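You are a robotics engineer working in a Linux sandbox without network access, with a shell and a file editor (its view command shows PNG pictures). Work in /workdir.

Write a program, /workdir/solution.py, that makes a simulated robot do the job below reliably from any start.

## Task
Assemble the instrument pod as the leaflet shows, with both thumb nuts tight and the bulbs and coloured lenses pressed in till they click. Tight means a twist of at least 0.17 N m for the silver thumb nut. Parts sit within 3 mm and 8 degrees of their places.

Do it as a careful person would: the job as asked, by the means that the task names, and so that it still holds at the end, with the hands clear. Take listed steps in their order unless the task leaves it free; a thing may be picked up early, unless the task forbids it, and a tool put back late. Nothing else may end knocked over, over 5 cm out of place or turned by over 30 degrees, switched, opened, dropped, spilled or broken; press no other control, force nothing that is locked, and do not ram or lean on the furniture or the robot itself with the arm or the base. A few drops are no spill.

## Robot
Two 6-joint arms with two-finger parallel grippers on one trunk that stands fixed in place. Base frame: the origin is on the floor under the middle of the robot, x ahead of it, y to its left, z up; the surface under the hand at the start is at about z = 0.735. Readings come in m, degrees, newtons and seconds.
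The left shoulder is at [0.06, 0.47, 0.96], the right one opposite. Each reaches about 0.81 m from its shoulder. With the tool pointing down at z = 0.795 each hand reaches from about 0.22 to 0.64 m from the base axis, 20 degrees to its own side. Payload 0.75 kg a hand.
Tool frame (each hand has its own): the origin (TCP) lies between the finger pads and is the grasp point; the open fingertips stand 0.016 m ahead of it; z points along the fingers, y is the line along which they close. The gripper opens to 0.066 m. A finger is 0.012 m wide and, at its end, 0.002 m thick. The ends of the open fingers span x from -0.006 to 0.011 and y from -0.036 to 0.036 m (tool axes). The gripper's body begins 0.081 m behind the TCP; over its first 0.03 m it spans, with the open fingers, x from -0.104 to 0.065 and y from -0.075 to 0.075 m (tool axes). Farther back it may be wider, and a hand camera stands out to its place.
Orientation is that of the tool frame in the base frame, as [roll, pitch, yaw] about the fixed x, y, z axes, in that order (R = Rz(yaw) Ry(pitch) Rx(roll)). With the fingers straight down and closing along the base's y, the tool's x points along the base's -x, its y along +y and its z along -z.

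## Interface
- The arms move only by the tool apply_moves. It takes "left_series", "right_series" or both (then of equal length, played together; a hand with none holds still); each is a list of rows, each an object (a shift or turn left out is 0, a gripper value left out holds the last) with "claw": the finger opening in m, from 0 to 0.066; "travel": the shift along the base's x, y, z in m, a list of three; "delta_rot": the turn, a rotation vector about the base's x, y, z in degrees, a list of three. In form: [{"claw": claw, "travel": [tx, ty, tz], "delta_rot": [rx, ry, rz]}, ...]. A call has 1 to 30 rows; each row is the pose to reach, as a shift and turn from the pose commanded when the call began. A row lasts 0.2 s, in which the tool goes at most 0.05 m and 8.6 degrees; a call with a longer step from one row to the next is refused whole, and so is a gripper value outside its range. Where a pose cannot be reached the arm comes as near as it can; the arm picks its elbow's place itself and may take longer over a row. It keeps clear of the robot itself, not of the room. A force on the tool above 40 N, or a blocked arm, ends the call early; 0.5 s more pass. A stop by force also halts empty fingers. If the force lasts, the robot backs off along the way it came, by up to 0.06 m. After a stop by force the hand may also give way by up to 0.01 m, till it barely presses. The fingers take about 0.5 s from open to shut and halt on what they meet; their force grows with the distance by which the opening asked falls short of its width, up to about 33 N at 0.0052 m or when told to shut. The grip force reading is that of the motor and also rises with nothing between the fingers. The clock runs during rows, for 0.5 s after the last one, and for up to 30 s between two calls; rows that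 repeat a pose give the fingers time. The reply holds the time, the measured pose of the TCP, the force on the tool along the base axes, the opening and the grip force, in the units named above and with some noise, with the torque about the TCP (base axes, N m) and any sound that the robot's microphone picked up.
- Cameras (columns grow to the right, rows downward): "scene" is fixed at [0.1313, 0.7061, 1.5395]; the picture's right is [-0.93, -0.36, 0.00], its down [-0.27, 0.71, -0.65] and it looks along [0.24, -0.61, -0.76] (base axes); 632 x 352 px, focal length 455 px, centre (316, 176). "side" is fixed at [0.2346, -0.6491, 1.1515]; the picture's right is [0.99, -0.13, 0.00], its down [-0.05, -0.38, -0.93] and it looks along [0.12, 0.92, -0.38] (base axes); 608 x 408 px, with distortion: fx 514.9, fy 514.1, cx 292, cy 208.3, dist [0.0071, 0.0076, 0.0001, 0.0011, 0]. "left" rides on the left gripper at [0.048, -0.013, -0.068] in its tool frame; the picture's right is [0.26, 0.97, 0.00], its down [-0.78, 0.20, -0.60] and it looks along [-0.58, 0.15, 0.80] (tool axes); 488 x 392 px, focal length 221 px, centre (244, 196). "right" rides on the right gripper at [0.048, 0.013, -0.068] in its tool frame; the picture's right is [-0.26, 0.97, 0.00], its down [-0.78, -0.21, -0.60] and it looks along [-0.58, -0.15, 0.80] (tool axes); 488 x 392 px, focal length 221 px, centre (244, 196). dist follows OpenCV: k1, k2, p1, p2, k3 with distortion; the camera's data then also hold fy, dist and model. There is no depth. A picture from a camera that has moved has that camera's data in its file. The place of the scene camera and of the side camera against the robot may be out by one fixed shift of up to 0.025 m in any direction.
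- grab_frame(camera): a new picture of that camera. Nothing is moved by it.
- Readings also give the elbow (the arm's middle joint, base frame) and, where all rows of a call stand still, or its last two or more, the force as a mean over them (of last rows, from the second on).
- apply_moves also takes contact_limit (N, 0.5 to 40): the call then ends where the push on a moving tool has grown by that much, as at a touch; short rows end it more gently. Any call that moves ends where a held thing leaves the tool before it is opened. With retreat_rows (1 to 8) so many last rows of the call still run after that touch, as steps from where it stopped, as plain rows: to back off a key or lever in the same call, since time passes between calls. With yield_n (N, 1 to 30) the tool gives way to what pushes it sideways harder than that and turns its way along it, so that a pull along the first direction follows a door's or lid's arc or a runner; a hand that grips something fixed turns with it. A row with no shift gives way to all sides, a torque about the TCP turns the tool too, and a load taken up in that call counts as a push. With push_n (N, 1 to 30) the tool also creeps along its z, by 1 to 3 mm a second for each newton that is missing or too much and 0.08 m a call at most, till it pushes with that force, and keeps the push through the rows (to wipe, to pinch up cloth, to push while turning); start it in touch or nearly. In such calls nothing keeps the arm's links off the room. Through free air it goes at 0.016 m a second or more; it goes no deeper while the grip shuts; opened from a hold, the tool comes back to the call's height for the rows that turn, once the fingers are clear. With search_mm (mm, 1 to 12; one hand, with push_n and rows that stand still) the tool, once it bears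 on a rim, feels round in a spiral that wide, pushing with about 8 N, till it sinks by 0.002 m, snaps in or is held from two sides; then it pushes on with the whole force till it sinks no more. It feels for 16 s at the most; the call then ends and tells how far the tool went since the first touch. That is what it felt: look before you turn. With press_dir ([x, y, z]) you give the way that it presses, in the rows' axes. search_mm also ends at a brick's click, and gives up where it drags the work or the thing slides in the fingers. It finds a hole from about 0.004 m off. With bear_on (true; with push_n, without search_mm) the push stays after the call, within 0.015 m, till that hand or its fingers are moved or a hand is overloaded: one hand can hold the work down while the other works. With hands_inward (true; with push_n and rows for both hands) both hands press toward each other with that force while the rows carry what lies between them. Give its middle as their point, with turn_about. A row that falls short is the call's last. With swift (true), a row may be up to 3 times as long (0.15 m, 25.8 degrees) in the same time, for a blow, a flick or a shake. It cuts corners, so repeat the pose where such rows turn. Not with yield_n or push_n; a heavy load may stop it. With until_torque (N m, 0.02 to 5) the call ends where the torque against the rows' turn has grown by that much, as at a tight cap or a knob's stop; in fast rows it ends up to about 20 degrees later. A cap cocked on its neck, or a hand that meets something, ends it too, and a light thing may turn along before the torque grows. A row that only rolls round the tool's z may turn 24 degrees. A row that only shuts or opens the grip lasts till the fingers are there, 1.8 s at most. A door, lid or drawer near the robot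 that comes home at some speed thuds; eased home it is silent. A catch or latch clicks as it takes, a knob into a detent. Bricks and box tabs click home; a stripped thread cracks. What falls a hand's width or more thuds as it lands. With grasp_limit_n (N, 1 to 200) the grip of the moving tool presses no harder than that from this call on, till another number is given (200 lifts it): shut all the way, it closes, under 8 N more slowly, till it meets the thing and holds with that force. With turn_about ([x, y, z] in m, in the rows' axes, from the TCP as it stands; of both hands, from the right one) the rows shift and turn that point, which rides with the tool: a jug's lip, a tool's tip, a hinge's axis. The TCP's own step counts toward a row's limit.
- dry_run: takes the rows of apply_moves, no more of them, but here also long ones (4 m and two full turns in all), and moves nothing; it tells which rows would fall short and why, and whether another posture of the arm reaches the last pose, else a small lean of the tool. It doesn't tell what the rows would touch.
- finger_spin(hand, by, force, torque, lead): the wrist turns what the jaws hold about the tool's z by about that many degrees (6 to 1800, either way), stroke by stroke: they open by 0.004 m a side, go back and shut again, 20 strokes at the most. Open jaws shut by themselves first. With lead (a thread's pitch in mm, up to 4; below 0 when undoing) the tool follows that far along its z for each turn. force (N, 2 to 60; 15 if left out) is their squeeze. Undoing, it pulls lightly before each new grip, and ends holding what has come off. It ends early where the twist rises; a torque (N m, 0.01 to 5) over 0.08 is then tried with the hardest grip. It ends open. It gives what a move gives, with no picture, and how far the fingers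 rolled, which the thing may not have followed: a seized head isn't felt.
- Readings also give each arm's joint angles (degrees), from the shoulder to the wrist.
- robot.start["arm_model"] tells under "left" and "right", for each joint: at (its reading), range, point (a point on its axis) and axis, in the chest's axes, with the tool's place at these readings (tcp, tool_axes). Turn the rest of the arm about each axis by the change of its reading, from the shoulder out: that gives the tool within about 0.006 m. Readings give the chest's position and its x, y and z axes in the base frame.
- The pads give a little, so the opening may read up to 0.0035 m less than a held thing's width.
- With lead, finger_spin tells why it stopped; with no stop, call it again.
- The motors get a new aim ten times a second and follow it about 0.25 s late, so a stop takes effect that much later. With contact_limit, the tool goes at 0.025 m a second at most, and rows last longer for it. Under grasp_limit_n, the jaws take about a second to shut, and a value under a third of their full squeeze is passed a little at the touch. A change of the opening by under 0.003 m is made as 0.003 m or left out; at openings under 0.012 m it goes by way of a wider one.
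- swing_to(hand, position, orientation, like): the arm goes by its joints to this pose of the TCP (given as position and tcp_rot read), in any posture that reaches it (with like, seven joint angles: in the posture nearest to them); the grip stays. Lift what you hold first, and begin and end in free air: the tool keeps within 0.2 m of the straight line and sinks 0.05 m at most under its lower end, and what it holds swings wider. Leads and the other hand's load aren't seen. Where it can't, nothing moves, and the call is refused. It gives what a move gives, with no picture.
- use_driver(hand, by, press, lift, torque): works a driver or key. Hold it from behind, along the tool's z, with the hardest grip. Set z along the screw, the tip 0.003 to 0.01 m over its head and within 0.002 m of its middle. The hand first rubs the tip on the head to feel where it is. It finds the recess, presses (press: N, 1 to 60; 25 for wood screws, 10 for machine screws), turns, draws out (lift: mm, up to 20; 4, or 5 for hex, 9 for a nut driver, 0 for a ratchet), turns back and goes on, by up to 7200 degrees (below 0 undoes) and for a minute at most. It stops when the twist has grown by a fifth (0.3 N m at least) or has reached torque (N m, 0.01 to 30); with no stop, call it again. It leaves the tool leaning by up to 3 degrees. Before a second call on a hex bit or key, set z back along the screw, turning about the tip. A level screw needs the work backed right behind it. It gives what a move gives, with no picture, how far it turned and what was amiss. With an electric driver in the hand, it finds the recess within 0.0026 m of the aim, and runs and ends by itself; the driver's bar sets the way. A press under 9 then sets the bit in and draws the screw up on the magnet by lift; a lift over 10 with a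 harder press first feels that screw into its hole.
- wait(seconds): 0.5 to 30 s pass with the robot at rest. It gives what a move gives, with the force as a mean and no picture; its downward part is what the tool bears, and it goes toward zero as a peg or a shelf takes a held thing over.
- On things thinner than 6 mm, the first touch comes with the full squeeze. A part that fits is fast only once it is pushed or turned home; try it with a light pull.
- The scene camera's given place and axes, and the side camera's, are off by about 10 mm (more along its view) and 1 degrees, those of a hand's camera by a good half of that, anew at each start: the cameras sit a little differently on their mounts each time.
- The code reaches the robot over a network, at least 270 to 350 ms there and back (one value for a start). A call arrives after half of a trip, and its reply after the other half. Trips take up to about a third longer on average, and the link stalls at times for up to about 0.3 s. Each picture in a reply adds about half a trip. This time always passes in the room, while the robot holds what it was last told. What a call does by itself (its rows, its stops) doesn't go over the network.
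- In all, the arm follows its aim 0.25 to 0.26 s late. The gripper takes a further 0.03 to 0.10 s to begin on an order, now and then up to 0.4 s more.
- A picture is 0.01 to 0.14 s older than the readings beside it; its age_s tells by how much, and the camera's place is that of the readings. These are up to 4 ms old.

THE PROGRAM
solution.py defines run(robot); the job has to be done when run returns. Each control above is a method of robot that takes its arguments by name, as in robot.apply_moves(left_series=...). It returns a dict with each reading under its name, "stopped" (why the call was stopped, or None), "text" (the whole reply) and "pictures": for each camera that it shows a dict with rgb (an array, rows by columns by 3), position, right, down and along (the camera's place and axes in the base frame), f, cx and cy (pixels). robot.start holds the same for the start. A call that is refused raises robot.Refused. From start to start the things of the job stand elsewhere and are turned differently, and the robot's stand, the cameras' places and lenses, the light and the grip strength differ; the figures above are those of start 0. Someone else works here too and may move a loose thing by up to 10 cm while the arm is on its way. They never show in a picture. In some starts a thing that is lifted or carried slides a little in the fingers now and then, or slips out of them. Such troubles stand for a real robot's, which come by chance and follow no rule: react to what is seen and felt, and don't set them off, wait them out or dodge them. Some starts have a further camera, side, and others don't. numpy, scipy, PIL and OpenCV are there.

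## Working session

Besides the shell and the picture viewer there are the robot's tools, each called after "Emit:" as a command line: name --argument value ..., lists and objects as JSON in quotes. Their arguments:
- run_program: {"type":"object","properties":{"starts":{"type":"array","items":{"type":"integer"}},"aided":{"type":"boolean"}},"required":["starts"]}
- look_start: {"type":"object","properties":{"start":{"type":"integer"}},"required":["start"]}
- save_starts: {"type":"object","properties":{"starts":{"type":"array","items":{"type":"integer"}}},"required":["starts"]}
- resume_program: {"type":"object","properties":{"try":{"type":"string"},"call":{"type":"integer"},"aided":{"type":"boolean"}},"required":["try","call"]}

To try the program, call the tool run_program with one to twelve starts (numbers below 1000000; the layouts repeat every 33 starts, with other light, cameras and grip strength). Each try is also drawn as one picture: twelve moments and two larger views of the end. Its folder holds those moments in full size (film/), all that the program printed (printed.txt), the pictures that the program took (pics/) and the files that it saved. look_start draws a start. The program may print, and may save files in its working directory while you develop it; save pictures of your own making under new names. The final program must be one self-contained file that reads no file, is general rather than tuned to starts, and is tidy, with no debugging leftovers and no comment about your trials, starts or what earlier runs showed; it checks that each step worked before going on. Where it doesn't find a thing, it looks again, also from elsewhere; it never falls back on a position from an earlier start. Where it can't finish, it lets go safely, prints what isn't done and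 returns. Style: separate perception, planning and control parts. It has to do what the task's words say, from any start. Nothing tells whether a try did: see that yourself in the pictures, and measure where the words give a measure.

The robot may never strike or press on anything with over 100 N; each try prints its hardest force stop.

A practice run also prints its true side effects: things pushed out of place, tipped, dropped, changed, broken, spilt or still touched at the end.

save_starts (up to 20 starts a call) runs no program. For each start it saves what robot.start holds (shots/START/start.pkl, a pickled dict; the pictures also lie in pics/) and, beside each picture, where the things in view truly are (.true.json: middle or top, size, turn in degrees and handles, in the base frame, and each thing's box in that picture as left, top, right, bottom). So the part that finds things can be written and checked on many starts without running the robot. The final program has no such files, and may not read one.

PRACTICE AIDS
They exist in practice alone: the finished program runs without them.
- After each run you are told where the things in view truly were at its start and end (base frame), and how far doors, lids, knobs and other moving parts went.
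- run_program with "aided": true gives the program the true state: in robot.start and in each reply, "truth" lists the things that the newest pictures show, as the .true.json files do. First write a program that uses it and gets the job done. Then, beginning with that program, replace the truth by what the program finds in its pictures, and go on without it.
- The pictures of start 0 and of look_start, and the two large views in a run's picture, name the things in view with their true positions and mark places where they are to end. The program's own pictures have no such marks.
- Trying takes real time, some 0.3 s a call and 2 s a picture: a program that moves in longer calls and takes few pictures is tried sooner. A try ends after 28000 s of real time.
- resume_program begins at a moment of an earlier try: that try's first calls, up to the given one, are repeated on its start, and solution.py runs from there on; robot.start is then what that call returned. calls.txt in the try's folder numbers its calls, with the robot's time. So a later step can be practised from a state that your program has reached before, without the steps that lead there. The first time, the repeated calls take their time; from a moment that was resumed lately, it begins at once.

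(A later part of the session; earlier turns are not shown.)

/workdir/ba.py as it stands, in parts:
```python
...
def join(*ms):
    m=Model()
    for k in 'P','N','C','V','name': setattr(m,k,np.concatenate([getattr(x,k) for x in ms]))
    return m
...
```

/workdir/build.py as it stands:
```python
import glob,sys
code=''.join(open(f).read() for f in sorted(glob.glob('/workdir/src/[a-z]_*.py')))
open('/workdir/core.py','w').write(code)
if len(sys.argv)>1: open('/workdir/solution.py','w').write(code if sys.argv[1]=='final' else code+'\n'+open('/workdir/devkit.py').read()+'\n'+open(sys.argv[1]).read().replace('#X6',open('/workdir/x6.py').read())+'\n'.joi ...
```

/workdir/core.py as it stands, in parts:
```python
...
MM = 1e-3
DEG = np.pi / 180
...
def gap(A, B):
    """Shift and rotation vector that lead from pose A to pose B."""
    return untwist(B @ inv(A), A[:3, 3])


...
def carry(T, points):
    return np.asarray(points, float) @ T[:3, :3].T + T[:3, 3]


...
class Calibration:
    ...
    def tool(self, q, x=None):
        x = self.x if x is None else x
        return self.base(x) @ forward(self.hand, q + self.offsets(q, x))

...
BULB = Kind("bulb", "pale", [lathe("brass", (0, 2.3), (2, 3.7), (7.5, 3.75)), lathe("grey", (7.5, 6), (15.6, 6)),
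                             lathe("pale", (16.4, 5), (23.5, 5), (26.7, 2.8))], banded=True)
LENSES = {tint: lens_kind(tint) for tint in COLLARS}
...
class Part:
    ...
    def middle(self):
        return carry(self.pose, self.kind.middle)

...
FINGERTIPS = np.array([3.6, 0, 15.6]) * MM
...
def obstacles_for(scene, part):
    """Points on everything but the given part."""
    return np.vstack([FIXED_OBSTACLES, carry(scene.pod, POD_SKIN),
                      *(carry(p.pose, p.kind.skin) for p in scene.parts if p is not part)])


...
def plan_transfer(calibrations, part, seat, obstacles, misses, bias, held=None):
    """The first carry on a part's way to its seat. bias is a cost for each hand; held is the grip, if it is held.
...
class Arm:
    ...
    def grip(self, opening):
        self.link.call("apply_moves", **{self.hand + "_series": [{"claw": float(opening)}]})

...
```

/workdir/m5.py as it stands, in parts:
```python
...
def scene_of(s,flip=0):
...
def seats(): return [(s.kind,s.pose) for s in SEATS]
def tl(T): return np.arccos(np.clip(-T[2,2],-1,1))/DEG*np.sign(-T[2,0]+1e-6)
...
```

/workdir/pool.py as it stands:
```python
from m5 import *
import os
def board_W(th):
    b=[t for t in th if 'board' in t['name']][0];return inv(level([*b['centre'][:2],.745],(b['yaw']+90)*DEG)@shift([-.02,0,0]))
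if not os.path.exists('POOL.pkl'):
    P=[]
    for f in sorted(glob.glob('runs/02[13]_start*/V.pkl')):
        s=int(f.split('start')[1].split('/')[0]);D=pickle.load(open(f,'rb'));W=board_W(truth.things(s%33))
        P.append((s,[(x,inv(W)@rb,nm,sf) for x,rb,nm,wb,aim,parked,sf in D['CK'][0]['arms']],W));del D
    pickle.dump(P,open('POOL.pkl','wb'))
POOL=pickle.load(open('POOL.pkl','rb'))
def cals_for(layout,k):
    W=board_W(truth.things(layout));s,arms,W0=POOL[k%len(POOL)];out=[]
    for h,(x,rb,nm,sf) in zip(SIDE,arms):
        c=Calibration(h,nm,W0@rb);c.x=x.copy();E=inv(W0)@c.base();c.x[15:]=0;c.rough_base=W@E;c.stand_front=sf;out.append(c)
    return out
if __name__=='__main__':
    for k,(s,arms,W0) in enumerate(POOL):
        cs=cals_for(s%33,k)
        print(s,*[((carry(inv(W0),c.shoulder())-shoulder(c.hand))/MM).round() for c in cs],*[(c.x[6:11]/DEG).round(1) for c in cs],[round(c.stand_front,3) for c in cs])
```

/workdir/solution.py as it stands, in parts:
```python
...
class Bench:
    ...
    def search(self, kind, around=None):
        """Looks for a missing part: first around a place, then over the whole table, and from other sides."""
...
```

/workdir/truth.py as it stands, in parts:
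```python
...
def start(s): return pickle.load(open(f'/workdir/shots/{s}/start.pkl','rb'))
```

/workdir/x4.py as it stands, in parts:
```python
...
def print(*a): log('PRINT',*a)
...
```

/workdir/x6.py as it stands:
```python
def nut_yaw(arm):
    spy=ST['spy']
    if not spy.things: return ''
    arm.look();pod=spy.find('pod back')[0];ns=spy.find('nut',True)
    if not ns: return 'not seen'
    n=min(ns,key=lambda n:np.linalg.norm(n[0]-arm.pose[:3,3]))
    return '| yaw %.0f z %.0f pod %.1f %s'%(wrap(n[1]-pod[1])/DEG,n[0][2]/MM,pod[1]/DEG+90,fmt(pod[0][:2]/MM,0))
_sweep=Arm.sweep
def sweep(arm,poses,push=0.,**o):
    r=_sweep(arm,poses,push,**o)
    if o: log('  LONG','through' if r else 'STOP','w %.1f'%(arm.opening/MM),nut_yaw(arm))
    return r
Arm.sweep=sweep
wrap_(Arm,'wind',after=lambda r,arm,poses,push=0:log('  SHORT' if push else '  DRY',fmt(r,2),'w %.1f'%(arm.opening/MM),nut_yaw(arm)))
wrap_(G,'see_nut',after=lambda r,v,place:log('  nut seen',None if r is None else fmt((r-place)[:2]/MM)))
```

Emit:
run_program --starts '[2,3,4,5,6,9,10,12,16,17,19,26]' --aided true

```text
start 2: the program ran to its end; ended at 900 s after 554 calls; force stops 0; side effects: none; picture: runs/028_start2/film.png
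truly, at the start (base frame, m): black pod back middle [0.465, -0.03, 0.77], turned -90.0 degrees; speedometer middle [0.609, 0.159, 0.762], turned 66.0 degrees; fuel gauge middle [0.51, 0.263, 0.762], turned 115.0 degrees; teal pod fascia middle [0.582, -0.03, 0.759], turned -90.0 degrees; small panel bulb middle [0.359, 0.04, 0.751], turned 146.0 degrees; small panel bulb middle [0.348, 0.184, 0.751], turned 27.0 degrees; small panel bulb middle [0.398, -0.072, 0.751], turned 83.0 degrees; silver thumb nut middle [0.6, -0.208, 0.751], turned -113.0 degrees; silver thumb nut middle [0.55, -0.297, 0.751], turned -54.0 degrees; green warning lens middle [0.39, -0.227, 0.751], turned -167.0 degrees; blue warning lens middle [0.354, -0.159, 0.751], turned -91.0 degrees; red warning lens middle [0.642, -0.219, 0.741], turned -104.0 degrees; pod parts board middle [0.485, -0.03, 0.745], turned -90.0 degrees
truly, at the end (base frame, m): black pod back middle [0.465, -0.03, 0.77], turned -90.0 degrees; speedometer middle [0.609, 0.159, 0.762], turned 66.0 degrees; fuel gauge middle [0.51, 0.263, 0.762], turned 115.0 degrees; teal pod fascia middle [0.582, -0.03, 0.759], turned -90.0 degrees; small panel bulb middle [0.359, 0.04, 0.751], turned -158.0 degrees; small panel bulb middle [0.348, 0.184, 0.751], turned -29.0 degrees; small panel bulb middle [0.398, -0.072, 0.751], turned 38.0 degrees; silver thumb nut middle [0.6, -0.208, 0.751], turned -113.0 degrees; silver thumb nut middle [0.55, -0.297, 0.751], turned -54.0 degrees; green warning lens middle [0.413, -0.218, 0.751], turned 57.0 degrees; blue warning lens middle [0.348, -0.16, 0.752], turned -158.0 degrees; red warning lens middle [0.642, -0.219, 0.741], turned -104.0 degrees; yellow patch lead middle [0.614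, -0.515, 0.737]

start 3: the program ran to its end; ended at 562 s after 358 calls; force stops 0; side effects: none; picture: runs/028_start3/film.png
truly, at the start (base frame, m): black pod back middle [0.415, -0.08, 0.77], turned -90.0 degrees; speedometer middle [0.374, 0.283, 0.752], turned -87.0 degrees; fuel gauge middle [0.413, 0.122, 0.762], turned -125.0 degrees; teal pod fascia middle [0.551, -0.133, 0.759], turned -77.0 degrees; small panel bulb middle [0.318, 0.246, 0.741], turned 148.0 degrees; small panel bulb middle [0.309, -0.11, 0.751], turned 133.0 degrees; small panel bulb middle [0.331, 0.06, 0.751], turned 107.0 degrees; silver thumb nut middle [0.366, -0.255, 0.751], turned -98.0 degrees; silver thumb nut middle [0.569, -0.406, 0.741], turned 178.0 degrees; green warning lens middle [0.32, -0.16, 0.751], turned 94.0 degrees; blue warning lens middle [0.368, -0.307, 0.751], turned 93.0 degrees; red warning lens middle [0.412, -0.229, 0.751], turned 38.0 degrees; pod parts board middle [0.435, -0.08, 0.745], turned -90.0 degrees
truly, at the end (base frame, m): black pod back middle [0.415, -0.081, 0.77], turned -90.0 degrees; speedometer middle [0.374, 0.283, 0.752], turned -87.0 degrees; fuel gauge middle [0.413, 0.121, 0.762], turned -125.0 degrees; teal pod fascia middle [0.551, -0.133, 0.759], turned -77.0 degrees; small panel bulb middle [0.318, 0.246, 0.741], turned 148.0 degrees; small panel bulb middle [0.309, -0.11, 0.751], turned 44.0 degrees; small panel bulb middle [0.331, 0.06, 0.751], turned 19.0 degrees; silver thumb nut middle [0.366, -0.256, 0.751], turned -98.0 degrees; silver thumb nut middle [0.569, -0.406, 0.741], turned 178.0 degrees; green warning lens middle [0.321, -0.161, 0.752], turned 4.0 degrees; blue warning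 lens middle [0.281, -0.173, 0.741], turned -104.0 degrees; red warning lens middle [0.374, -0.226, 0.752], turned -137.0 degrees; yellow patch lead middle [0.564, -0.565, 0.737]; orange work shirt middle [0.639, 0.445, 0.781], its own corners (two of the hem, then the upper outer ends) [[0.599, 0.485, 0.737], [0.533, 0.411, 0.737], [0.655, 0.385, 0.736], [0.563, 0.552, 0.736]], the middle of its top edge [0.64, 0.447, 0.737], 12% lying open

start 4: the program ran to its end; ended at 648 s after 415 calls; force stops 0; side effects: pod green on the floor; picture: runs/028_start4/film.png
truly, at the start (base frame, m): black pod back middle [0.415, 0.02, 0.77], turned -90.0 degrees; speedometer middle [0.506, 0.218, 0.762], turned -89.0 degrees; fuel gauge middle [0.606, 0.202, 0.752], turned 0.0 degrees; teal pod fascia middle [0.532, 0.02, 0.759], turned -90.0 degrees; small panel bulb middle [0.247, 0.16, 0.741], turned 33.0 degrees; small panel bulb middle [0.352, 0.173, 0.751], turned -92.0 degrees; small panel bulb middle [0.323, 0.296, 0.751], turned 55.0 degrees; silver thumb nut middle [0.529, -0.166, 0.751], turned -11.0 degrees; silver thumb nut middle [0.517, -0.237, 0.751], turned -32.0 degrees; green warning lens middle [0.312, -0.145, 0.751], turned 179.0 degrees; blue warning lens middle [0.356, -0.308, 0.741], turned -123.0 degrees; red warning lens middle [0.365, -0.163, 0.751], turned -117.0 degrees; pod parts board middle [0.435, 0.02, 0.745], turned -90.0 degrees
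truly, at the end (base frame, m): black pod back middle [0.415, 0.021, 0.77], turned -90.0 degrees; speedometer middle [0.506, 0.219, 0.762], turned -89.0 degrees; fuel gauge middle [0.606, 0.202, 0.752], turned 0.0 degrees; teal pod fascia middle [0.532, 0.021, 0.759], turned -90.0 degrees; small panel bulb middle [0.247, 0.16, 0.741], turned 33.0 degrees; small panel bulb middle [0.352, 0.174, 0.751], turned 180.0 degrees; small panel bulb middle [0.324, 0.297, 0.751], turned -34.0 degrees; silver thumb nut middle [0.529, -0.165, 0.751], turned -11.0 degrees; silver thumb nut middle [0.517, -0.236, 0.751], turned -32.0 degrees; green warning lens middle [0.846, 0.38, 0.009], turned -97.0 degrees; blue warning lens middle [0.371, -0.287, 0.742], turned 11.0 degrees; red warning lens middle [0.366, -0.15, 0.752], turned 98.0 degrees; yellow patch lead middle [0.564, -0.465, 0.737]; orange work shirt middle [0.639, 0.545, 0.781], its own corners (two of the hem, then the upper outer ends) [[0.599, 0.585, 0.737], [0.533, 0.51, 0.737], [0.655, 0.485, 0.736], [0.563, 0.651, 0.736]], the middle of its top edge [0.64, 0.547, 0.737], 12% lying open

start 5: the program ran to its end; ended at 815 s after 528 calls; force stops 0; side effects: pod green on the floor; pod blue on the floor; picture: runs/028_start5/film.png
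truly, at the start (base frame, m): black pod back middle [0.475, 0.182, 0.77], turned -88.0 degrees; speedometer middle [0.478, 0.418, 0.762], turned 173.0 degrees; fuel gauge middle [0.586, 0.348, 0.762], turned 16.0 degrees; teal pod fascia middle [0.592, 0.186, 0.759], turned -88.0 degrees; small panel bulb middle [0.36, 0.272, 0.751], turned -98.0 degrees; small panel bulb middle [0.357, 0.394, 0.751], turned 164.0 degrees; small panel bulb middle [0.373, 0.095, 0.751], turned 129.0 degrees; silver thumb nut middle [0.543, 0.04, 0.751], turned 146.0 degrees; silver thumb nut middle [0.59, -0.102, 0.751], turned -164.0 degrees; green warning lens middle [0.394, 0.032, 0.751], turned 98.0 degrees; blue warning lens middle [0.319, 0.004, 0.741], turned 178.0 degrees; red warning lens middle [0.503, -0.008, 0.751], turned -142.0 degrees; pod parts board middle [0.495, 0.182, 0.745], turned -88.0 degrees
truly, at the end (base frame, m): black pod back middle [0.475, 0.182, 0.77], turned -88.0 degrees; speedometer middle [0.478, 0.418, 0.762], turned 173.0 degrees; fuel gauge middle [0.586, 0.348, 0.762], turned 16.0 degrees; teal pod fascia middle [0.592, 0.186, 0.759], turned -88.0 degrees; small panel bulb middle [0.36, 0.272, 0.751], turned -98.0 degrees; small panel bulb middle [0.357, 0.394, 0.751], turned 167.0 degrees; small panel bulb middle [0.373, 0.095, 0.751], turned 129.0 degrees; silver thumb nut middle [0.543, 0.04, 0.751], turned 146.0 degrees; silver thumb nut middle [0.59, -0.102, 0.751], turned -164.0 degrees; green warning lens middle [1.073, -0.378, 0.007], turned -29.0 degrees; blue warning lens middle [-0.106, 0.458, 0.007], turned -117.0 degrees; red warning lens middle [0.517, -0.009, 0.752], turned 101.0 degrees; red patch lead middle [0.614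, -0.445, 0.737]; pod parts board middle [0.495, 0.182, 0.745], turned -88.0 degrees

start 6: the program ran to its end; ended at 918 s after 574 calls; force stops 0; side effects: none; picture: runs/028_start6/film.png
truly, at the start (base frame, m): black pod back middle [0.357, -0.016, 0.77], turned -88.0 degrees; speedometer middle [0.351, 0.278, 0.762], turned 24.0 degrees; fuel gauge middle [0.511, 0.22, 0.762], turned -172.0 degrees; teal pod fascia middle [0.474, -0.013, 0.759], turned -88.0 degrees; small panel bulb middle [0.254, 0.052, 0.751], turned -118.0 degrees; small panel bulb middle [0.26, 0.002, 0.751], turned -128.0 degrees; small panel bulb middle [0.236, 0.23, 0.751], turned -134.0 degrees; silver thumb nut middle [0.418, -0.192, 0.751], turned -88.0 degrees; silver thumb nut middle [0.526, -0.281, 0.751], turned 59.0 degrees; green warning lens middle [0.388, -0.357, 0.741], turned 75.0 degrees; blue warning lens middle [0.243, -0.278, 0.751], turned -141.0 degrees; red warning lens middle [0.399, -0.154, 0.751], turned 166.0 degrees; pod parts board middle [0.377, -0.016, 0.745], turned -88.0 degrees; yellow patch lead middle [0.514, -0.515, 0.737]; yellow plug middle [0.609, -0.479, 0.741], turned -90.0 degrees; pod leaflet middle [0.703, -0.019, 0.868], turned -84.0 degrees
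truly, at the end (base frame, m): black pod back middle [0.357, -0.016, 0.77], turned -88.0 degrees; speedometer middle [0.351, 0.278, 0.762], turned 24.0 degrees; fuel gauge middle [0.511, 0.22, 0.762], turned -172.0 degrees; teal pod fascia middle [0.474, -0.013, 0.759], turned -88.0 degrees; small panel bulb middle [0.254, 0.052, 0.751], turned -118.0 degrees; small panel bulb middle [0.26, 0.002, 0.751], turned -128.0 degrees; small panel bulb middle [0.236, 0.23, 0.751], turned -134.0 degrees; silver thumb nut middle [0.418, -0.192, 0.751], turned -88.0 degrees; silver thumb nut middle [0.526, -0.281, 0.751], turned 59.0 degrees; green warning lens middle [0.215, -0.503, 0.742], turned 30.0 degrees; blue warning lens middle [0.243, -0.278, 0.751], turned -141.0 degrees; red warning lens middle [0.403, -0.153, 0.751], turned 158.0 degrees; yellow patch lead middle [0.514, -0.515, 0.737]; orange work shirt middle [0.589, 0.495, 0.781], its own corners (two of the hem, then the upper outer ends) [[0.549, 0.535, 0.737], [0.483, 0.46, 0.737], [0.605, 0.435, 0.736], [0.513, 0.601, 0.736]], the middle of its top edge [0.59, 0.497, 0.737], 12% lying open; red patch lead middle [0.514, -0.645, 0.737]; yellow plug middle [0.609, -0.479, 0.741], turned -90.0 degrees

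start 9: the program ran to its end; ended at 849 s after 533 calls; force stops 0; side effects: none; picture: runs/028_start9/film.png
truly, at the start (base frame, m): black pod back middle [0.415, -0.08, 0.77], turned -90.0 degrees; speedometer middle [0.433, 0.191, 0.762], turned 13.0 degrees; fuel gauge middle [0.535, 0.104, 0.762], turned 76.0 degrees; teal pod fascia middle [0.532, -0.08, 0.759], turned -90.0 degrees; small panel bulb middle [0.293, -0.018, 0.751], turned -121.0 degrees; small panel bulb middle [0.321, 0.05, 0.751], turned -56.0 degrees; small panel bulb middle [0.336, 0.229, 0.741], turned -153.0 degrees; silver thumb nut middle [0.432, -0.26, 0.751], turned -110.0 degrees; silver thumb nut middle [0.547, -0.294, 0.751], turned 102.0 degrees; green warning lens middle [0.296, -0.276, 0.751], turned -141.0 degrees; blue warning lens middle [0.484, -0.353, 0.751], turned -16.0 degrees; red warning lens middle [0.495, -0.254, 0.751], turned 83.0 degrees; pod parts board middle [0.435, -0.08, 0.745], turned -90.0 degrees; pod leaflet middle [0.755, -0.03, 0.868], turned -108.0 degrees
truly, at the end (base frame, m): black pod back middle [0.415, -0.08, 0.77], turned -90.0 degrees; speedometer middle [0.433, 0.191, 0.762], turned 13.0 degrees; fuel gauge middle [0.535, 0.104, 0.762], turned 76.0 degrees; teal pod fascia middle [0.532, -0.08, 0.759], turned -90.0 degrees; small panel bulb middle [0.293, -0.018, 0.751], turned -93.0 degrees; small panel bulb middle [0.321, 0.05, 0.751], turned -112.0 degrees; small panel bulb middle [0.336, 0.229, 0.741], turned -153.0 degrees; silver thumb nut middle [0.432, -0.26, 0.751], turned -110.0 degrees; silver thumb nut middle [0.547, -0.294, 0.751], turned 102.0 degrees; green warning lens middle [0.28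, -0.238, 0.744], turned -18.0 degrees; blue warning lens middle [0.484, -0.353, 0.752], turned -89.0 degrees; red warning lens middle [0.494, -0.212, 0.752], turned -75.0 degrees; yellow patch lead middle [0.564, -0.565, 0.737]; orange work shirt middle [0.639, 0.445, 0.781], its own corners (two of the hem, then the upper outer ends) [[0.599, 0.485, 0.737], [0.533, 0.41, 0.737], [0.655, 0.385, 0.736], [0.563, 0.551, 0.736]], the middle of its top edge [0.64, 0.447, 0.737], 12% lying open

start 10: the program ran to its end; ended at 815 s after 541 calls; force stops 0; side effects: pod green on the floor; picture: runs/028_start10/film.png
truly, at the start (base frame, m): black pod back middle [0.415, 0.094, 0.77], turned -89.0 degrees; speedometer middle [0.501, 0.39, 0.762], turned 75.0 degrees; fuel gauge middle [0.519, 0.256, 0.762], turned 23.0 degrees; teal pod fascia middle [0.532, 0.096, 0.759], turned -89.0 degrees; small panel bulb middle [0.334, 0.19, 0.751], turned 83.0 degrees; small panel bulb middle [0.309, 0.105, 0.751], turned 98.0 degrees; small panel bulb middle [0.264, 0.143, 0.741], turned 4.0 degrees; silver thumb nut middle [0.59, -0.066, 0.746], turned -14.0 degrees; silver thumb nut middle [0.541, -0.149, 0.751], turned 19.0 degrees; green warning lens middle [0.328, -0.163, 0.751], turned -132.0 degrees; blue warning lens middle [0.335, -0.024, 0.751], turned -132.0 degrees; red warning lens middle [0.434, -0.049, 0.751], turned -121.0 degrees; pod parts board middle [0.435, 0.094, 0.745], turned -89.0 degrees; yellow patch lead middle [0.564, -0.365, 0.737]
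truly, at the end (base frame, m): black pod back middle [0.415, 0.094, 0.77], turned -89.0 degrees; speedometer middle [0.501, 0.39, 0.762], turned 75.0 degrees; fuel gauge middle [0.519, 0.256, 0.762], turned 23.0 degrees; teal pod fascia middle [0.532, 0.096, 0.759], turned -89.0 degrees; small panel bulb middle [0.334, 0.19, 0.751], turned 31.0 degrees; small panel bulb middle [0.309, 0.105, 0.751], turned 63.0 degrees; small panel bulb middle [0.264, 0.143, 0.741], turned 4.0 degrees; silver thumb nut middle [0.59, -0.067, 0.746], turned -13.0 degrees; silver thumb nut middle [0.541, -0.149, 0.751], turned 19.0 degrees; green warning lens middle [0.178, -0.287, 0.007], turned -165.0 degrees; blue warning lens middle [0.339, -0.023, 0.751], turned -147.0 degrees; red warning lens middle [0.427, -0.026, 0.752], turned 61.0 degrees; red patch lead middle [0.564, -0.495, 0.737]; yellow patch lead middle [0.564, -0.365, 0.737]

start 12: the program ran to its end; ended at 848 s after 542 calls; force stops 0; side effects: none; picture: runs/028_start12/film.png
truly, at the start (base frame, m): black pod back middle [0.363, 0.017, 0.77], turned -88.0 degrees; speedometer middle [0.308, 0.368, 0.752], turned 174.0 degrees; fuel gauge middle [0.513, 0.228, 0.762], turned -3.0 degrees; teal pod fascia middle [0.48, 0.021, 0.759], turned -88.0 degrees; small panel bulb middle [0.251, 0.306, 0.751], turned 59.0 degrees; small panel bulb middle [0.277, 0.146, 0.751], turned 42.0 degrees; small panel bulb middle [0.243, 0.068, 0.751], turned -107.0 degrees; silver thumb nut middle [0.397, -0.158, 0.751], turned 119.0 degrees; silver thumb nut middle [0.502, -0.187, 0.751], turned -23.0 degrees; green warning lens middle [0.417, -0.263, 0.751], turned -67.0 degrees; blue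 warning lens middle [0.313, -0.138, 0.751], turned -75.0 degrees; red warning lens middle [0.485, -0.118, 0.751], turned -103.0 degrees; pod parts board middle [0.383, 0.018, 0.745], turned -88.0 degrees; yellow patch lead middle [0.514, -0.465, 0.737]; yellow plug middle [0.609, -0.429, 0.741], turned -90.0 degrees; yellow plug middle [0.609, -0.501, 0.741], turned -90.0 degrees
truly, at the end (base frame, m): black pod back middle [0.363, 0.018, 0.77], turned -88.0 degrees; speedometer middle [0.308, 0.368, 0.752], turned 174.0 degrees; fuel gauge middle [0.513, 0.228, 0.762], turned -3.0 degrees; teal pod fascia middle [0.48, 0.021, 0.759], turned -88.0 degrees; small panel bulb middle [0.251, 0.306, 0.751], turned 83.0 degrees; small panel bulb middle [0.277, 0.146, 0.751], turned 100.0 degrees; small panel bulb middle [0.243, 0.068, 0.751], turned -75.0 degrees; silver thumb nut middle [0.397, -0.158, 0.751], turned 119.0 degrees; silver thumb nut middle [0.502, -0.187, 0.751], turned -23.0 degrees; green warning lens middle [0.446, -0.242, 0.752], turned 73.0 degrees; blue warning lens middle [0.208, -0.117, 0.742], turned -49.0 degrees; red warning lens middle [0.485, -0.118, 0.752], turned -43.0 degrees; yellow patch lead middle [0.514, -0.465, 0.737]; orange work shirt middle [0.589, 0.545, 0.781], its own corners (two of the hem, then the upper outer ends) [[0.549, 0.585, 0.737], [0.483, 0.51, 0.737], [0.605, 0.485, 0.736], [0.513, 0.651, 0.736]], the middle of its top edge [0.59, 0.547, 0.737], 12% lying open; red patch lead middle [0.514, -0.595, 0.737]; yellow plug middle [0.609, -0.429, 0.741], turned -90.0 degrees

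start 16: the program ran to its end; ended at 789 s after 525 calls; force stops 0; side effects: pod blue on the floor; picture: runs/028_start16/film.png
truly, at the start (base frame, m): black pod back middle [0.42, 0.015, 0.77], turned -92.0 degrees; speedometer middle [0.46, 0.296, 0.762], turned -9.0 degrees; fuel gauge middle [0.574, 0.235, 0.762], turned -128.0 degrees; teal pod fascia middle [0.537, 0.011, 0.759], turned -92.0 degrees; small panel bulb middle [0.336, 0.367, 0.741], turned 100.0 degrees; small panel bulb middle [0.311, 0.295, 0.751], turned 53.0 degrees; small panel bulb middle [0.309, 0.192, 0.751], turned 81.0 degrees; silver thumb nut middle [0.377, -0.132, 0.751], turned -138.0 degrees; silver thumb nut middle [0.567, -0.232, 0.751], turned -31.0 degrees; green warning lens middle [0.462, -0.297, 0.741], turned -122.0 degrees; blue warning lens middle [0.384, -0.282, 0.751], turned -93.0 degrees; red warning lens middle [0.44, -0.153, 0.751], turned 70.0 degrees; pod parts board middle [0.44, 0.014, 0.745], turned -92.0 degrees
truly, at the end (base frame, m): black pod back middle [0.42, 0.015, 0.77], turned -92.0 degrees; speedometer middle [0.46, 0.297, 0.762], turned -9.0 degrees; fuel gauge middle [0.574, 0.235, 0.762], turned -128.0 degrees; teal pod fascia middle [0.537, 0.012, 0.759], turned -92.0 degrees; small panel bulb middle [0.336, 0.367, 0.741], turned 100.0 degrees; small panel bulb middle [0.311, 0.295, 0.751], turned -36.0 degrees; small panel bulb middle [0.309, 0.192, 0.751], turned -6.0 degrees; silver thumb nut middle [0.377, -0.132, 0.751], turned -138.0 degrees; silver thumb nut middle [0.567, -0.232, 0.751], turned -31.0 degrees; green warning lens middle [0.467, -0.295, 0.742], turned -2.0 degrees; blue warning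 lens middle [0.529, 0.082, 0.007], turned -79.0 degrees; red warning lens middle [0.519, -0.125, 0.752], turned 121.0 degrees; yellow patch lead middle [0.564, -0.465, 0.737]; red patch lead middle [0.564, -0.595, 0.737]; orange work shirt middle [0.639, 0.545, 0.781], its own corners (two of the hem, then the upper outer ends) [[0.599, 0.585, 0.737], [0.533, 0.51, 0.737], [0.655, 0.485, 0.736], [0.563, 0.651, 0.736]], the middle of its top edge [0.64, 0.547, 0.737], 12% lying open

start 17: the program ran to its end; ended at 972 s after 589 calls; force stops 0; side effects: pod blue on the floor; picture: runs/028_start17/film.png
truly, at the start (base frame, m): black pod back middle [0.414, 0.128, 0.77], turned -91.0 degrees; speedometer middle [0.455, 0.444, 0.758], turned 172.0 degrees; fuel gauge middle [0.553, 0.338, 0.762], turned -125.0 degrees; teal pod fascia middle [0.563, 0.06, 0.759], turned 92.0 degrees; small panel bulb middle [0.319, 0.274, 0.751], turned -89.0 degrees; small panel bulb middle [0.319, 0.417, 0.751], turned -104.0 degrees; small panel bulb middle [0.331, 0.03, 0.751], turned -116.0 degrees; silver thumb nut middle [0.462, -0.049, 0.751], turned 11.0 degrees; silver thumb nut middle [0.5, -0.187, 0.747], turned -178.0 degrees; green warning lens middle [0.349, -0.157, 0.751], turned 106.0 degrees; blue warning lens middle [0.331, 0.089, 0.751], turned 68.0 degrees; red warning lens middle [0.481, -0.012, 0.751], turned 134.0 degrees; pod parts board middle [0.434, 0.127, 0.745], turned -91.0 degrees; pod leaflet middle [0.751, 0.22, 0.868], turned -90.0 degrees; yellow patch lead middle [0.564, -0.365, 0.737]
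truly, at the end (base frame, m): black pod back middle [0.414, 0.128, 0.77], turned -91.0 degrees; speedometer middle [0.455, 0.444, 0.758], turned 172.0 degrees; fuel gauge middle [0.553, 0.338, 0.762], turned -125.0 degrees; teal pod fascia middle [0.563, 0.06, 0.759], turned 92.0 degrees; small panel bulb middle [0.319, 0.274, 0.751], turned -50.0 degrees; small panel bulb middle [0.319, 0.417, 0.751], turned -94.0 degrees; small panel bulb middle [0.331, 0.03, 0.751], turned -49.0 degrees; silver thumb nut middle [0.462, -0.049, 0.751], turned 11.0 degrees; silver thumb nut middle [0.5, -0.187, 0.747], turned -178.0 degrees; green warning lens middle [0.294, -0.154, 0.752], turned 83.0 degrees; blue warning lens middle [0.201, 0.408, 0.007], turned 66.0 degrees; red warning lens middle [0.484, -0.013, 0.751], turned 101.0 degrees; red patch lead middle [0.564, -0.495, 0.737]; yellow patch lead middle [0.564, -0.365, 0.737]

start 19: the program ran to its end; ended at 821 s after 496 calls; force stops 0; side effects: none; picture: runs/028_start19/film.png
truly, at the start (base frame, m): black pod back middle [0.41, -0.034, 0.77], turned -87.0 degrees; speedometer middle [0.442, 0.133, 0.762], turned -3.0 degrees; fuel gauge middle [0.47, 0.235, 0.762], turned 122.0 degrees; teal pod fascia middle [0.527, -0.028, 0.759], turned -87.0 degrees; small panel bulb middle [0.307, 0.164, 0.751], turned -5.0 degrees; small panel bulb middle [0.331, 0.0, 0.751], turned -173.0 degrees; small panel bulb middle [0.319, 0.117, 0.751], turned -14.0 degrees; silver thumb nut middle [0.547, -0.208, 0.751], turned -145.0 degrees; silver thumb nut middle [0.515, -0.294, 0.751], turned -55.0 degrees; green warning lens middle [0.446, -0.319, 0.751], turned -113.0 degrees; blue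 warning lens middle [0.3, -0.243, 0.751], turned 165.0 degrees; red warning lens middle [0.48, -0.164, 0.751], turned 106.0 degrees; pod parts board middle [0.43, -0.033, 0.745], turned -87.0 degrees; pod leaflet middle [0.751, -0.049, 0.868], turned -102.0 degrees
truly, at the end (base frame, m): black pod back middle [0.41, -0.034, 0.77], turned -87.0 degrees; speedometer middle [0.442, 0.133, 0.762], turned -3.0 degrees; fuel gauge middle [0.47, 0.235, 0.762], turned 122.0 degrees; teal pod fascia middle [0.527, -0.028, 0.759], turned -87.0 degrees; small panel bulb middle [0.307, 0.164, 0.751], turned -22.0 degrees; small panel bulb middle [0.331, 0.0, 0.751], turned -167.0 degrees; small panel bulb middle [0.319, 0.117, 0.751], turned -31.0 degrees; silver thumb nut middle [0.547, -0.208, 0.751], turned -145.0 degrees; silver thumb nut middle [0.515, -0.294, 0.751], turned -55.0 degrees; green warning lens middle [0.502, -0.274, 0.752], turned -24.0 degrees; blue warning lens middle [0.417, -0.153, 0.751], turned -103.0 degrees; red warning lens middle [0.488, -0.163, 0.751], turned 86.0 degrees; yellow patch lead middle [0.564, -0.565, 0.737]; orange work shirt middle [0.639, 0.445, 0.781], its own corners (two of the hem, then the upper outer ends) [[0.599, 0.485, 0.737], [0.533, 0.411, 0.737], [0.655, 0.385, 0.736], [0.563, 0.552, 0.736]], the middle of its top edge [0.64, 0.447, 0.737], 12% lying open

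start 26: the program ran to its end; ended at 558 s after 348 calls; force stops 0; side effects: none; picture: runs/028_start26/film.png
truly, at the start (base frame, m): black pod back middle [0.407, 0.041, 0.77], turned -91.0 degrees; speedometer middle [0.448, 0.352, 0.759], turned -130.0 degrees; fuel gauge middle [0.44, 0.187, 0.762], turned 98.0 degrees; teal pod fascia middle [0.524, 0.039, 0.759], turned -91.0 degrees; small panel bulb middle [0.31, 0.272, 0.751], turned -164.0 degrees; small panel bulb middle [0.335, 0.12, 0.751], turned 94.0 degrees; small panel bulb middle [0.331, 0.079, 0.751], turned 92.0 degrees; silver thumb nut middle [0.608, -0.006, 0.741], turned -24.0 degrees; silver thumb nut middle [0.495, -0.236, 0.751], turned 133.0 degrees; green warning lens middle [0.426, -0.201, 0.751], turned 65.0 degrees; blue warning lens middle [0.283, -0.087, 0.751], turned -111.0 degrees; red warning lens middle [0.411, -0.134, 0.751], turned -166.0 degrees; pod parts board middle [0.427, 0.041, 0.745], turned -91.0 degrees
truly, at the end (base frame, m): black pod back middle [0.407, 0.041, 0.77], turned -91.0 degrees; speedometer middle [0.449, 0.352, 0.759], turned -130.0 degrees; fuel gauge middle [0.44, 0.187, 0.762], turned 98.0 degrees; teal pod fascia middle [0.525, 0.042, 0.759], turned -91.0 degrees; small panel bulb middle [0.31, 0.272, 0.751], turned 150.0 degrees; small panel bulb middle [0.335, 0.12, 0.751], turned 173.0 degrees; small panel bulb middle [0.331, 0.079, 0.751], turned 172.0 degrees; silver thumb nut middle [0.608, -0.006, 0.741], turned -24.0 degrees; silver thumb nut middle [0.495, -0.236, 0.751], turned 133.0 degrees; green warning lens middle [0.422, -0.182, 0.752], turned 141.0 degrees; blue warning lens middle [0.264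, -0.029, 0.742], turned -33.0 degrees; red warning lens middle [0.49, -0.073, 0.751], turned 119.0 degrees; yellow patch lead middle [0.564, -0.465, 0.737]; red patch lead middle [0.564, -0.595, 0.737]; orange work shirt middle [0.639, 0.545, 0.781], its own corners (two of the hem, then the upper outer ends) [[0.599, 0.585, 0.737], [0.533, 0.51, 0.737], [0.655, 0.485, 0.736], [0.563, 0.651, 0.736]], the middle of its top edge [0.64, 0.547, 0.737], 12% lying open
```

```bash
cd /workdir; cp final_026.py solution.py; ls runs | tail -16 | tr '\n' ' '; echo; python3 - <<'EOF'
import glob,re,collections
R=collections.defaultdict(list)
for f in sorted(glob.glob('runs/028_*/log.txt')):
    for l in open(f):
        m=re.search(r'TRIAL (\w) (\w+) (\w+).* moved (\w+) read \[(.*?)\]',l)
        if m: R[m[1],m[2]].append((m[3],m[4],m[5].split()))
for k in sorted(R):
    v=R[k];print(k,'held %d/%d'%(sum(o=='HELD' for o,_,_ in v),len(v)),'open',' '.join(r[-3] for o,_,r in v if o=='HELD'),'| bad:',' '.join('%s:%s(%s)'%(o[0],d,'>'.join(r[::3])) for o,d,r in v if o!='HELD'))
EOF
grep -h "TRIAL . gentle HELD" runs/028_start2/log.txt | cut -c1-200; grep -h "Traceback\|FAILED" runs/028_*/log.txt | sed 's/^\[[^]]*\]//' | sort | uniq -c
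```

```text
026_start157 026_start162 026_start163 026_start164 028_start10 028_start12 028_start16 028_start17 028_start19 028_start2 028_start26 028_start3 028_start4 028_start5 028_start6 028_start9 
('A', 'gentle') held 7/10 open 11.3 11.3 11.3 11.6 11.4 11.4 11.3 | bad: M:nan(17.3>16.6) D:nan(12.0>11.2) M:nan(0.0>0.0)
('A', 'hard') held 8/9 open 11.4 11.3 11.5 11.3 11.6 11.6 11.3 11.4 | bad: M:nan(7.4)
('B', 'gentle') held 9/10 open 11.4 11.3 7.9 11.3 11.2 11.6 8.3 11.3 8.2 | bad: M:nan(5.4>0.0)
('B', 'hard') held 6/11 open 11.3 11.5 11.4 11.2 11.6 11.4 | bad: M:nan(0.0) M:nan(0.0) D:nan(11.4) M:nan(0.0) M:nan(0.0)
('C', 'gentle') held 8/10 open 13.1 11.3 12.9 13.3 11.6 12.9 11.3 11.5 | bad: M:nan(15.4>0.0) M:nan(12.8>0.0)
('C', 'hard') held 9/10 open 11.4 13.0 13.0 11.3 11.6 13.3 12.9 11.6 13.1 | bad: M:nan(0.0)
('D', 'gentle') held 10/12 open 11.3 11.3 11.5 11.2 11.2 11.4 11.2 11.6 11.3 11.4 | bad: M:nan(0.0>0.0) M:nan(0.0>0.0)
('D', 'hard') held 7/10 open 11.3 11.2 11.2 11.2 12.8 11.0 11.5 | bad: M:nan(0.0) M:nan(0.0) D:nan(11.3)
('E', 'gentle') held 12/12 open 13.7 11.3 13.0 13.3 11.4 13.3 13.6 13.3 13.5 13.4 13.6 13.6 | bad: 
('E', 'hard') held 8/9 open 11.6 13.3 13.7 13.4 11.6 13.0 13.0 13.6 | bad: M:nan(0.0)
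('F', 'gentle') held 3/11 open 13.7 13.3 13.3 | bad: M:nan(0.0>0.0) M:nan(0.0>0.0) M:nan(14.4>0.0) M:nan(0.0>0.0) M:nan(2.4>0.0) M:nan(0.0>0.0) D:nan(13.9>13.3) M:nan(14.2>0.0)
('F', 'hard') held 4/10 open 13.7 13.3 13.3 13.0 | bad: M:nan(0.0) M:nan(0.0) M:nan(0.0) M:nan(0.0) M:nan(0.0) M:nan(0.0)
('G', 'gentle') held 11/11 open 16.9 16.7 16.9 17.2 16.8 16.7 17.0 16.7 17.0 16.8 17.0 | bad: 
('G', 'hard') held 10/10 open 16.8 16.7 16.8 16.8 16.7 16.9 16.7 17.2 16.8 17.0 | bad: 
('I', 'gentle') held 7/8 open 11.3 11.2 11.3 11.2 11.6 11.2 11.4 | bad: M:nan(0.9>0.9)
('I', 'hard') held 7/9 open 11.3 11.3 11.4 11.2 11.2 11.3 11.4 | bad: M:nan(0.0) M:nan(0.0)
('J', 'gentle') held 6/8 open 11.3 11.2 11.2 11.2 11.2 11.4 | bad: M:nan(0.0>0.0) M:nan(11.9>0.0)
('J', 'hard') held 8/11 open 11.3 11.3 11.3 11.2 11.2 11.4 11.2 11.4 | bad: M:nan(0.0) M:nan(0.0) M:nan(0.0)
[140 236s] TRIAL D gentle HELD 0.74 [-1.2 0.7 -0.5 -0.0 -0.1 -0.0] open 11.2 moved nan read [12.2 2.9 1.8 11.2 29.8 3.4] res [-0.2 -0.7 1.1] lat 0.0/0.76
[266 436s] TRIAL I gentle HELD 0.88 [1.2 -0.4 0.4 0.1 -0.0 -0.1] open 11.6 moved nan read [12.2 6.8 2.6 11.6 32.4 4.2] res [-0.3 0.6 0.4] lat -0.0/0.90
[294 481s] TRIAL J gentle HELD 0.89 [1.4 0.2 0.6 -0.1 -0.0 0.1] open 11.2 moved nan read [11.9 6.7 2.6 11.2 33.1 3.7] res [-0.5 1.2 2.2] lat 0.1/0.96
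[358 583s] TRIAL E gentle HELD 0.71 [-0.5 0.7 1.3 0.0 0.0 0.0] open 13.3 moved nan read [14.3 3.0 1.9 13.3 28.9 3.4] res [-0.9 -1.0 0.6] lat -0.3/0.81
[419 682s] TRIAL C gentle HELD 0.70 [2.4 -0.1 1.6 -0.1 -0.0 0.1] open 11.6 moved nan read [13.6 6.1 2.1 11.6 32.9 3.6] res [-0.3 0.0 0.8] lat 0.1/0.72
[446 725s] TRIAL G gentle HELD 0.83 [0.3 -0.3 1.4 -0.0 -0.0 -0.0] open 16.7 moved nan read [17.3 6.3 2.6 16.7 32.9 3.7] res [-0.4 0.4 -0.0] lat -0.0/0.92
[474 770s] TRIAL B gentle HELD 0.81 [4.7 0.0 2.0 -0.1 -0.0 0.1] open 11.2 moved nan read [13.6 6.4 1.9 11.2 32.8 3.0] res [-0.0 -0.9 0.2] lat -0.3/0.66
[553 897s] TRIAL A gentle HELD 0.72 [-0.9 -0.0 -0.6 0.1 0.0 -0.1] open 11.6 moved nan read [13.3 5.8 1.9 11.6 33.2 2.9] res [-0.7 0.1 1.2] lat 0.0/0.80
     10  FAILED the blue lens was not where it had been
     11  FAILED the green lens was not where it had been
      5  FAILED the red lens was not where it had been
```

```bash
cd /workdir
python3 - <<'EOF'
import glob,re
for f in sorted(glob.glob('runs/028_*/log.txt')):
    o=[]
    for l in open(f):
        m=re.search(r'TRIAL (\w) (\w+) (\w+).* read \[(.*?)\]',l)
        if m: o.append('.' if m[3]=='HELD' else '%s-%s-%s(%s)'%(m[1],m[2],m[3],'>'.join(m[4].split()[::3])))
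        elif 'not where' in l: o.append('[lost %s]'%l.split()[4])
    print(f.split('/')[1][9:],*o)
EOF
python3 - <<'EOF'
import glob,re,numpy as np
v=np.array([[float(a),float(b)] for f in glob.glob('runs/028_*/log.txt') for a,b in re.findall(r'lat (-?[\d.]+)/([\d.]+)',open(f).read())])
print(len(v),'lat |.| pct',np.percentile(abs(v[:,0]),[50,90,97,100]));print(v[abs(v[:,0])>.9].tolist())
EOF
```

```text
10 . . . . . . F-gentle-MISS(0.0>0.0) [lost green] . . . B-hard-MISS(0.0) [lost green] . D-hard-MISS(0.0) . [lost red] .
12 . . . . . . J-gentle-MISS(0.0>0.0) . [lost blue] . . . . F-gentle-MISS(0.0>0.0) [lost green] F-hard-MISS(0.0) . . . .
16 [lost red] F-gentle-MISS(14.4>0.0) [lost red] . . . . D-hard-MISS(0.0) [lost blue] . . . J-hard-MISS(0.0) . [lost red] . A-gentle-MISS(17.3>16.6) I-hard-MISS(0.0) .
17 . . . . . D-hard-DROP(11.3) . . . . D-gentle-MISS(0.0>0.0) . [lost blue] . . B-hard-MISS(0.0) [lost green] I-hard-MISS(0.0) [lost blue] F-hard-MISS(0.0) [lost blue] .
19 . C-hard-MISS(0.0) [lost green] . . . . . . . . . . F-hard-MISS(0.0) [lost blue] . .
2 . . . . . F-gentle-MISS(0.0>0.0) . . . . . . . . . . . .
26 C-gentle-MISS(15.4>0.0) F-hard-MISS(0.0) [lost blue] . . . . . . B-hard-DROP(11.4) F-gentle-MISS(2.4>0.0)
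3 . E-hard-MISS(0.0) B-gentle-MISS(5.4>0.0) [lost blue] . . F-hard-MISS(0.0) . [lost blue] . . D-gentle-MISS(0.0>0.0)
4 A-hard-MISS(7.4) . . J-hard-MISS(0.0) . A-gentle-DROP(12.0>11.2) . B-hard-MISS(0.0) . [lost green] . . .
5 . . . . . . F-gentle-MISS(0.0>0.0) . B-hard-MISS(0.0) [lost blue] . . . . C-gentle-MISS(12.8>0.0) [lost green] [lost green] [lost green]
6 . J-hard-MISS(0.0) F-hard-MISS(0.0) [lost green] . . . . . . . F-gentle-DROP(13.9>13.3) . . . . I-gentle-MISS(0.9>0.9) [lost green] . J-gentle-MISS(11.9>0.0)
9 . . . . . . . . . . . . . F-gentle-MISS(14.2>0.0) [lost red] . . . A-gentle-MISS(0.0>0.0)
181 lat |.| pct [0.2  0.8  2.06 2.7 ]
[[1.4, 0.76], [-2.0, 0.93], [-2.3, 0.85], [-2.7, 0.77], [1.6, 0.31], [-1.4, 0.78], [-1.9, 0.78], [1.8, 0.88], [2.1, 0.91], [-1.0, 0.77], [-2.5, 0.87], [-2.1, 0.77], [-1.9, 0.82], [-2.5, 0.66], [-1.1, 0.68]]
```

```bash
cd /workdir; cat > m28.py <<'EOF'
# first legs of pegs in every layout: which makeshifts are needed?
from pool import *
def desc(tr):
    g=tr.grip;G=g.approach;K='along' if g.width>.015 else 'stem' if g.width<.011 else 'across';t=carry(g.tool,FINGERTIPS)/MM
    return 'LR'[tr.hand]+' %s t%.0f r%.0f c%.1f/%.1f sk%.0f z%.0f%s'%(K,tl(tr.start@G),np.arcsin((tr.start@G)[2,1])/DEG,tr.cost,g.taking,np.linalg.norm(gap(g.tool,G)[3:])/DEG,t[2],'' if K=='along' else 'H' if g.tool[2,2]<-.2 else 'S' if g.tool[2,2]>.2 else 'V')
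own={s%33:k for k,(s,_,_) in enumerate(POOL)}
if __name__=='__main__':
  for s in range(int(sys.argv[1]),33,2):
    sc,_=scene_of(s);cals=cals_for(s,own.get(s,s));out=[]
    for K,seat in seats():
        p=[p for p in sc.parts if p.kind is K and p.seat is None][0]
        if K in LENSES.values() or (K is BULB and len(sys.argv)>2):
            try:
                tr=plan_transfer(cals,p,seat,obstacles_for(sc,p),([],[]),(0,0))
                if tr.grip.taking or tr.cost>5: out.append('%s%s %s'%(K.name[:4],(p.middle[:2]/MM).round(),desc(tr)))
            except Failed: out.append('%s%s FAIL'%(K.name[:4],(p.middle[:2]/MM).round()))
        p.seat=seat;p.pose=seat
    if out: print(s,' | '.join(out),flush=True)
EOF
export OMP_NUM_THREADS=1; python3 build.py; (python3 m28.py 0 b > v/0.txt & python3 m28.py 1 b > v/1.txt; wait); sort -n v/0.txt v/1.txt
```

```text
0 red [ 176. -132.] R across t34 r11 c9.7/2.4 sk40 z10H
1 bulb[-141.   89.] L along t15 r0 c4.1/0.8 sk0 z13
2 red [ 177. -189.] R along t30 r0 c5.3/1.8 sk0 z9
3 blue[ -47. -227.] R along t0 r-0 c2.9/0.8 sk0 z9
4 red [ -50. -183.] R along t30 r0 c3.1/0.8 sk0 z9
7 bulb[-111.  -33.] L along t0 r0 c3.7/0.8 sk0 z13 | blue[ -50. -310.] R along t0 r-0 c3.1/0.8 sk0 z9
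8 bulb[-92. 272.] L across t-15 r0 c3.6/0.6 sk0 z9H | blue[-141.  -54.] L across t22 r2 c4.6/0.6 sk0 z12S
9 bulb[-79. 309.] L across t-21 r-15 c5.0/1.0 sk0 z10S
11 bulb[-63. 311.] L across t-23 r0 c4.8/1.9 sk40 z15H | red [ -38. -157.] L along t-15 r-0 c3.0/0.8 sk0 z9
12 bulb[-118.   55.] L along t15 r0 c3.8/0.8 sk0 z13
13 red [ 195. -104.] R along t-30 r-0 c3.8/0.8 sk0 z9
16 gree[  53. -310.] R across t23 r-0 c3.5/1.3 sk20 z11S
17 red [  69. -138.] R along t15 r0 c3.6/0.8 sk0 z9
24 bulb[-65. 314.] L across t-30 r0 c4.6/1.3 sk20 z11S
25 gree[-156.  -96.] L along t30 r0 c3.1/0.8 sk0 z9
27 bulb[-100.  223.] L along t15 r0 c3.8/0.8 sk0 z13
28 bulb[-107.  291.] L across t30 r0 c6.6/1.9 sk40 z11S | bulb[-111.    2.] R across t30 r0 c4.9/1.3 sk20 z15H | gree[-80.  81.] L across t-23 r0 c3.9/1.3 sk20 z17S
30 blue[-148.   15.] R across t-40 r5 c3.5/0.6 sk0 z11S | red [195. -99.] R across t45 r0 c6.9/1.3 sk20 z17S
31 bulb[-129.  315.] L along t-15 r0 c3.2/0.8 sk0 z13 | gree[  41. -308.] R across t45 r0 c4.6/1.9 sk40 z15H
```

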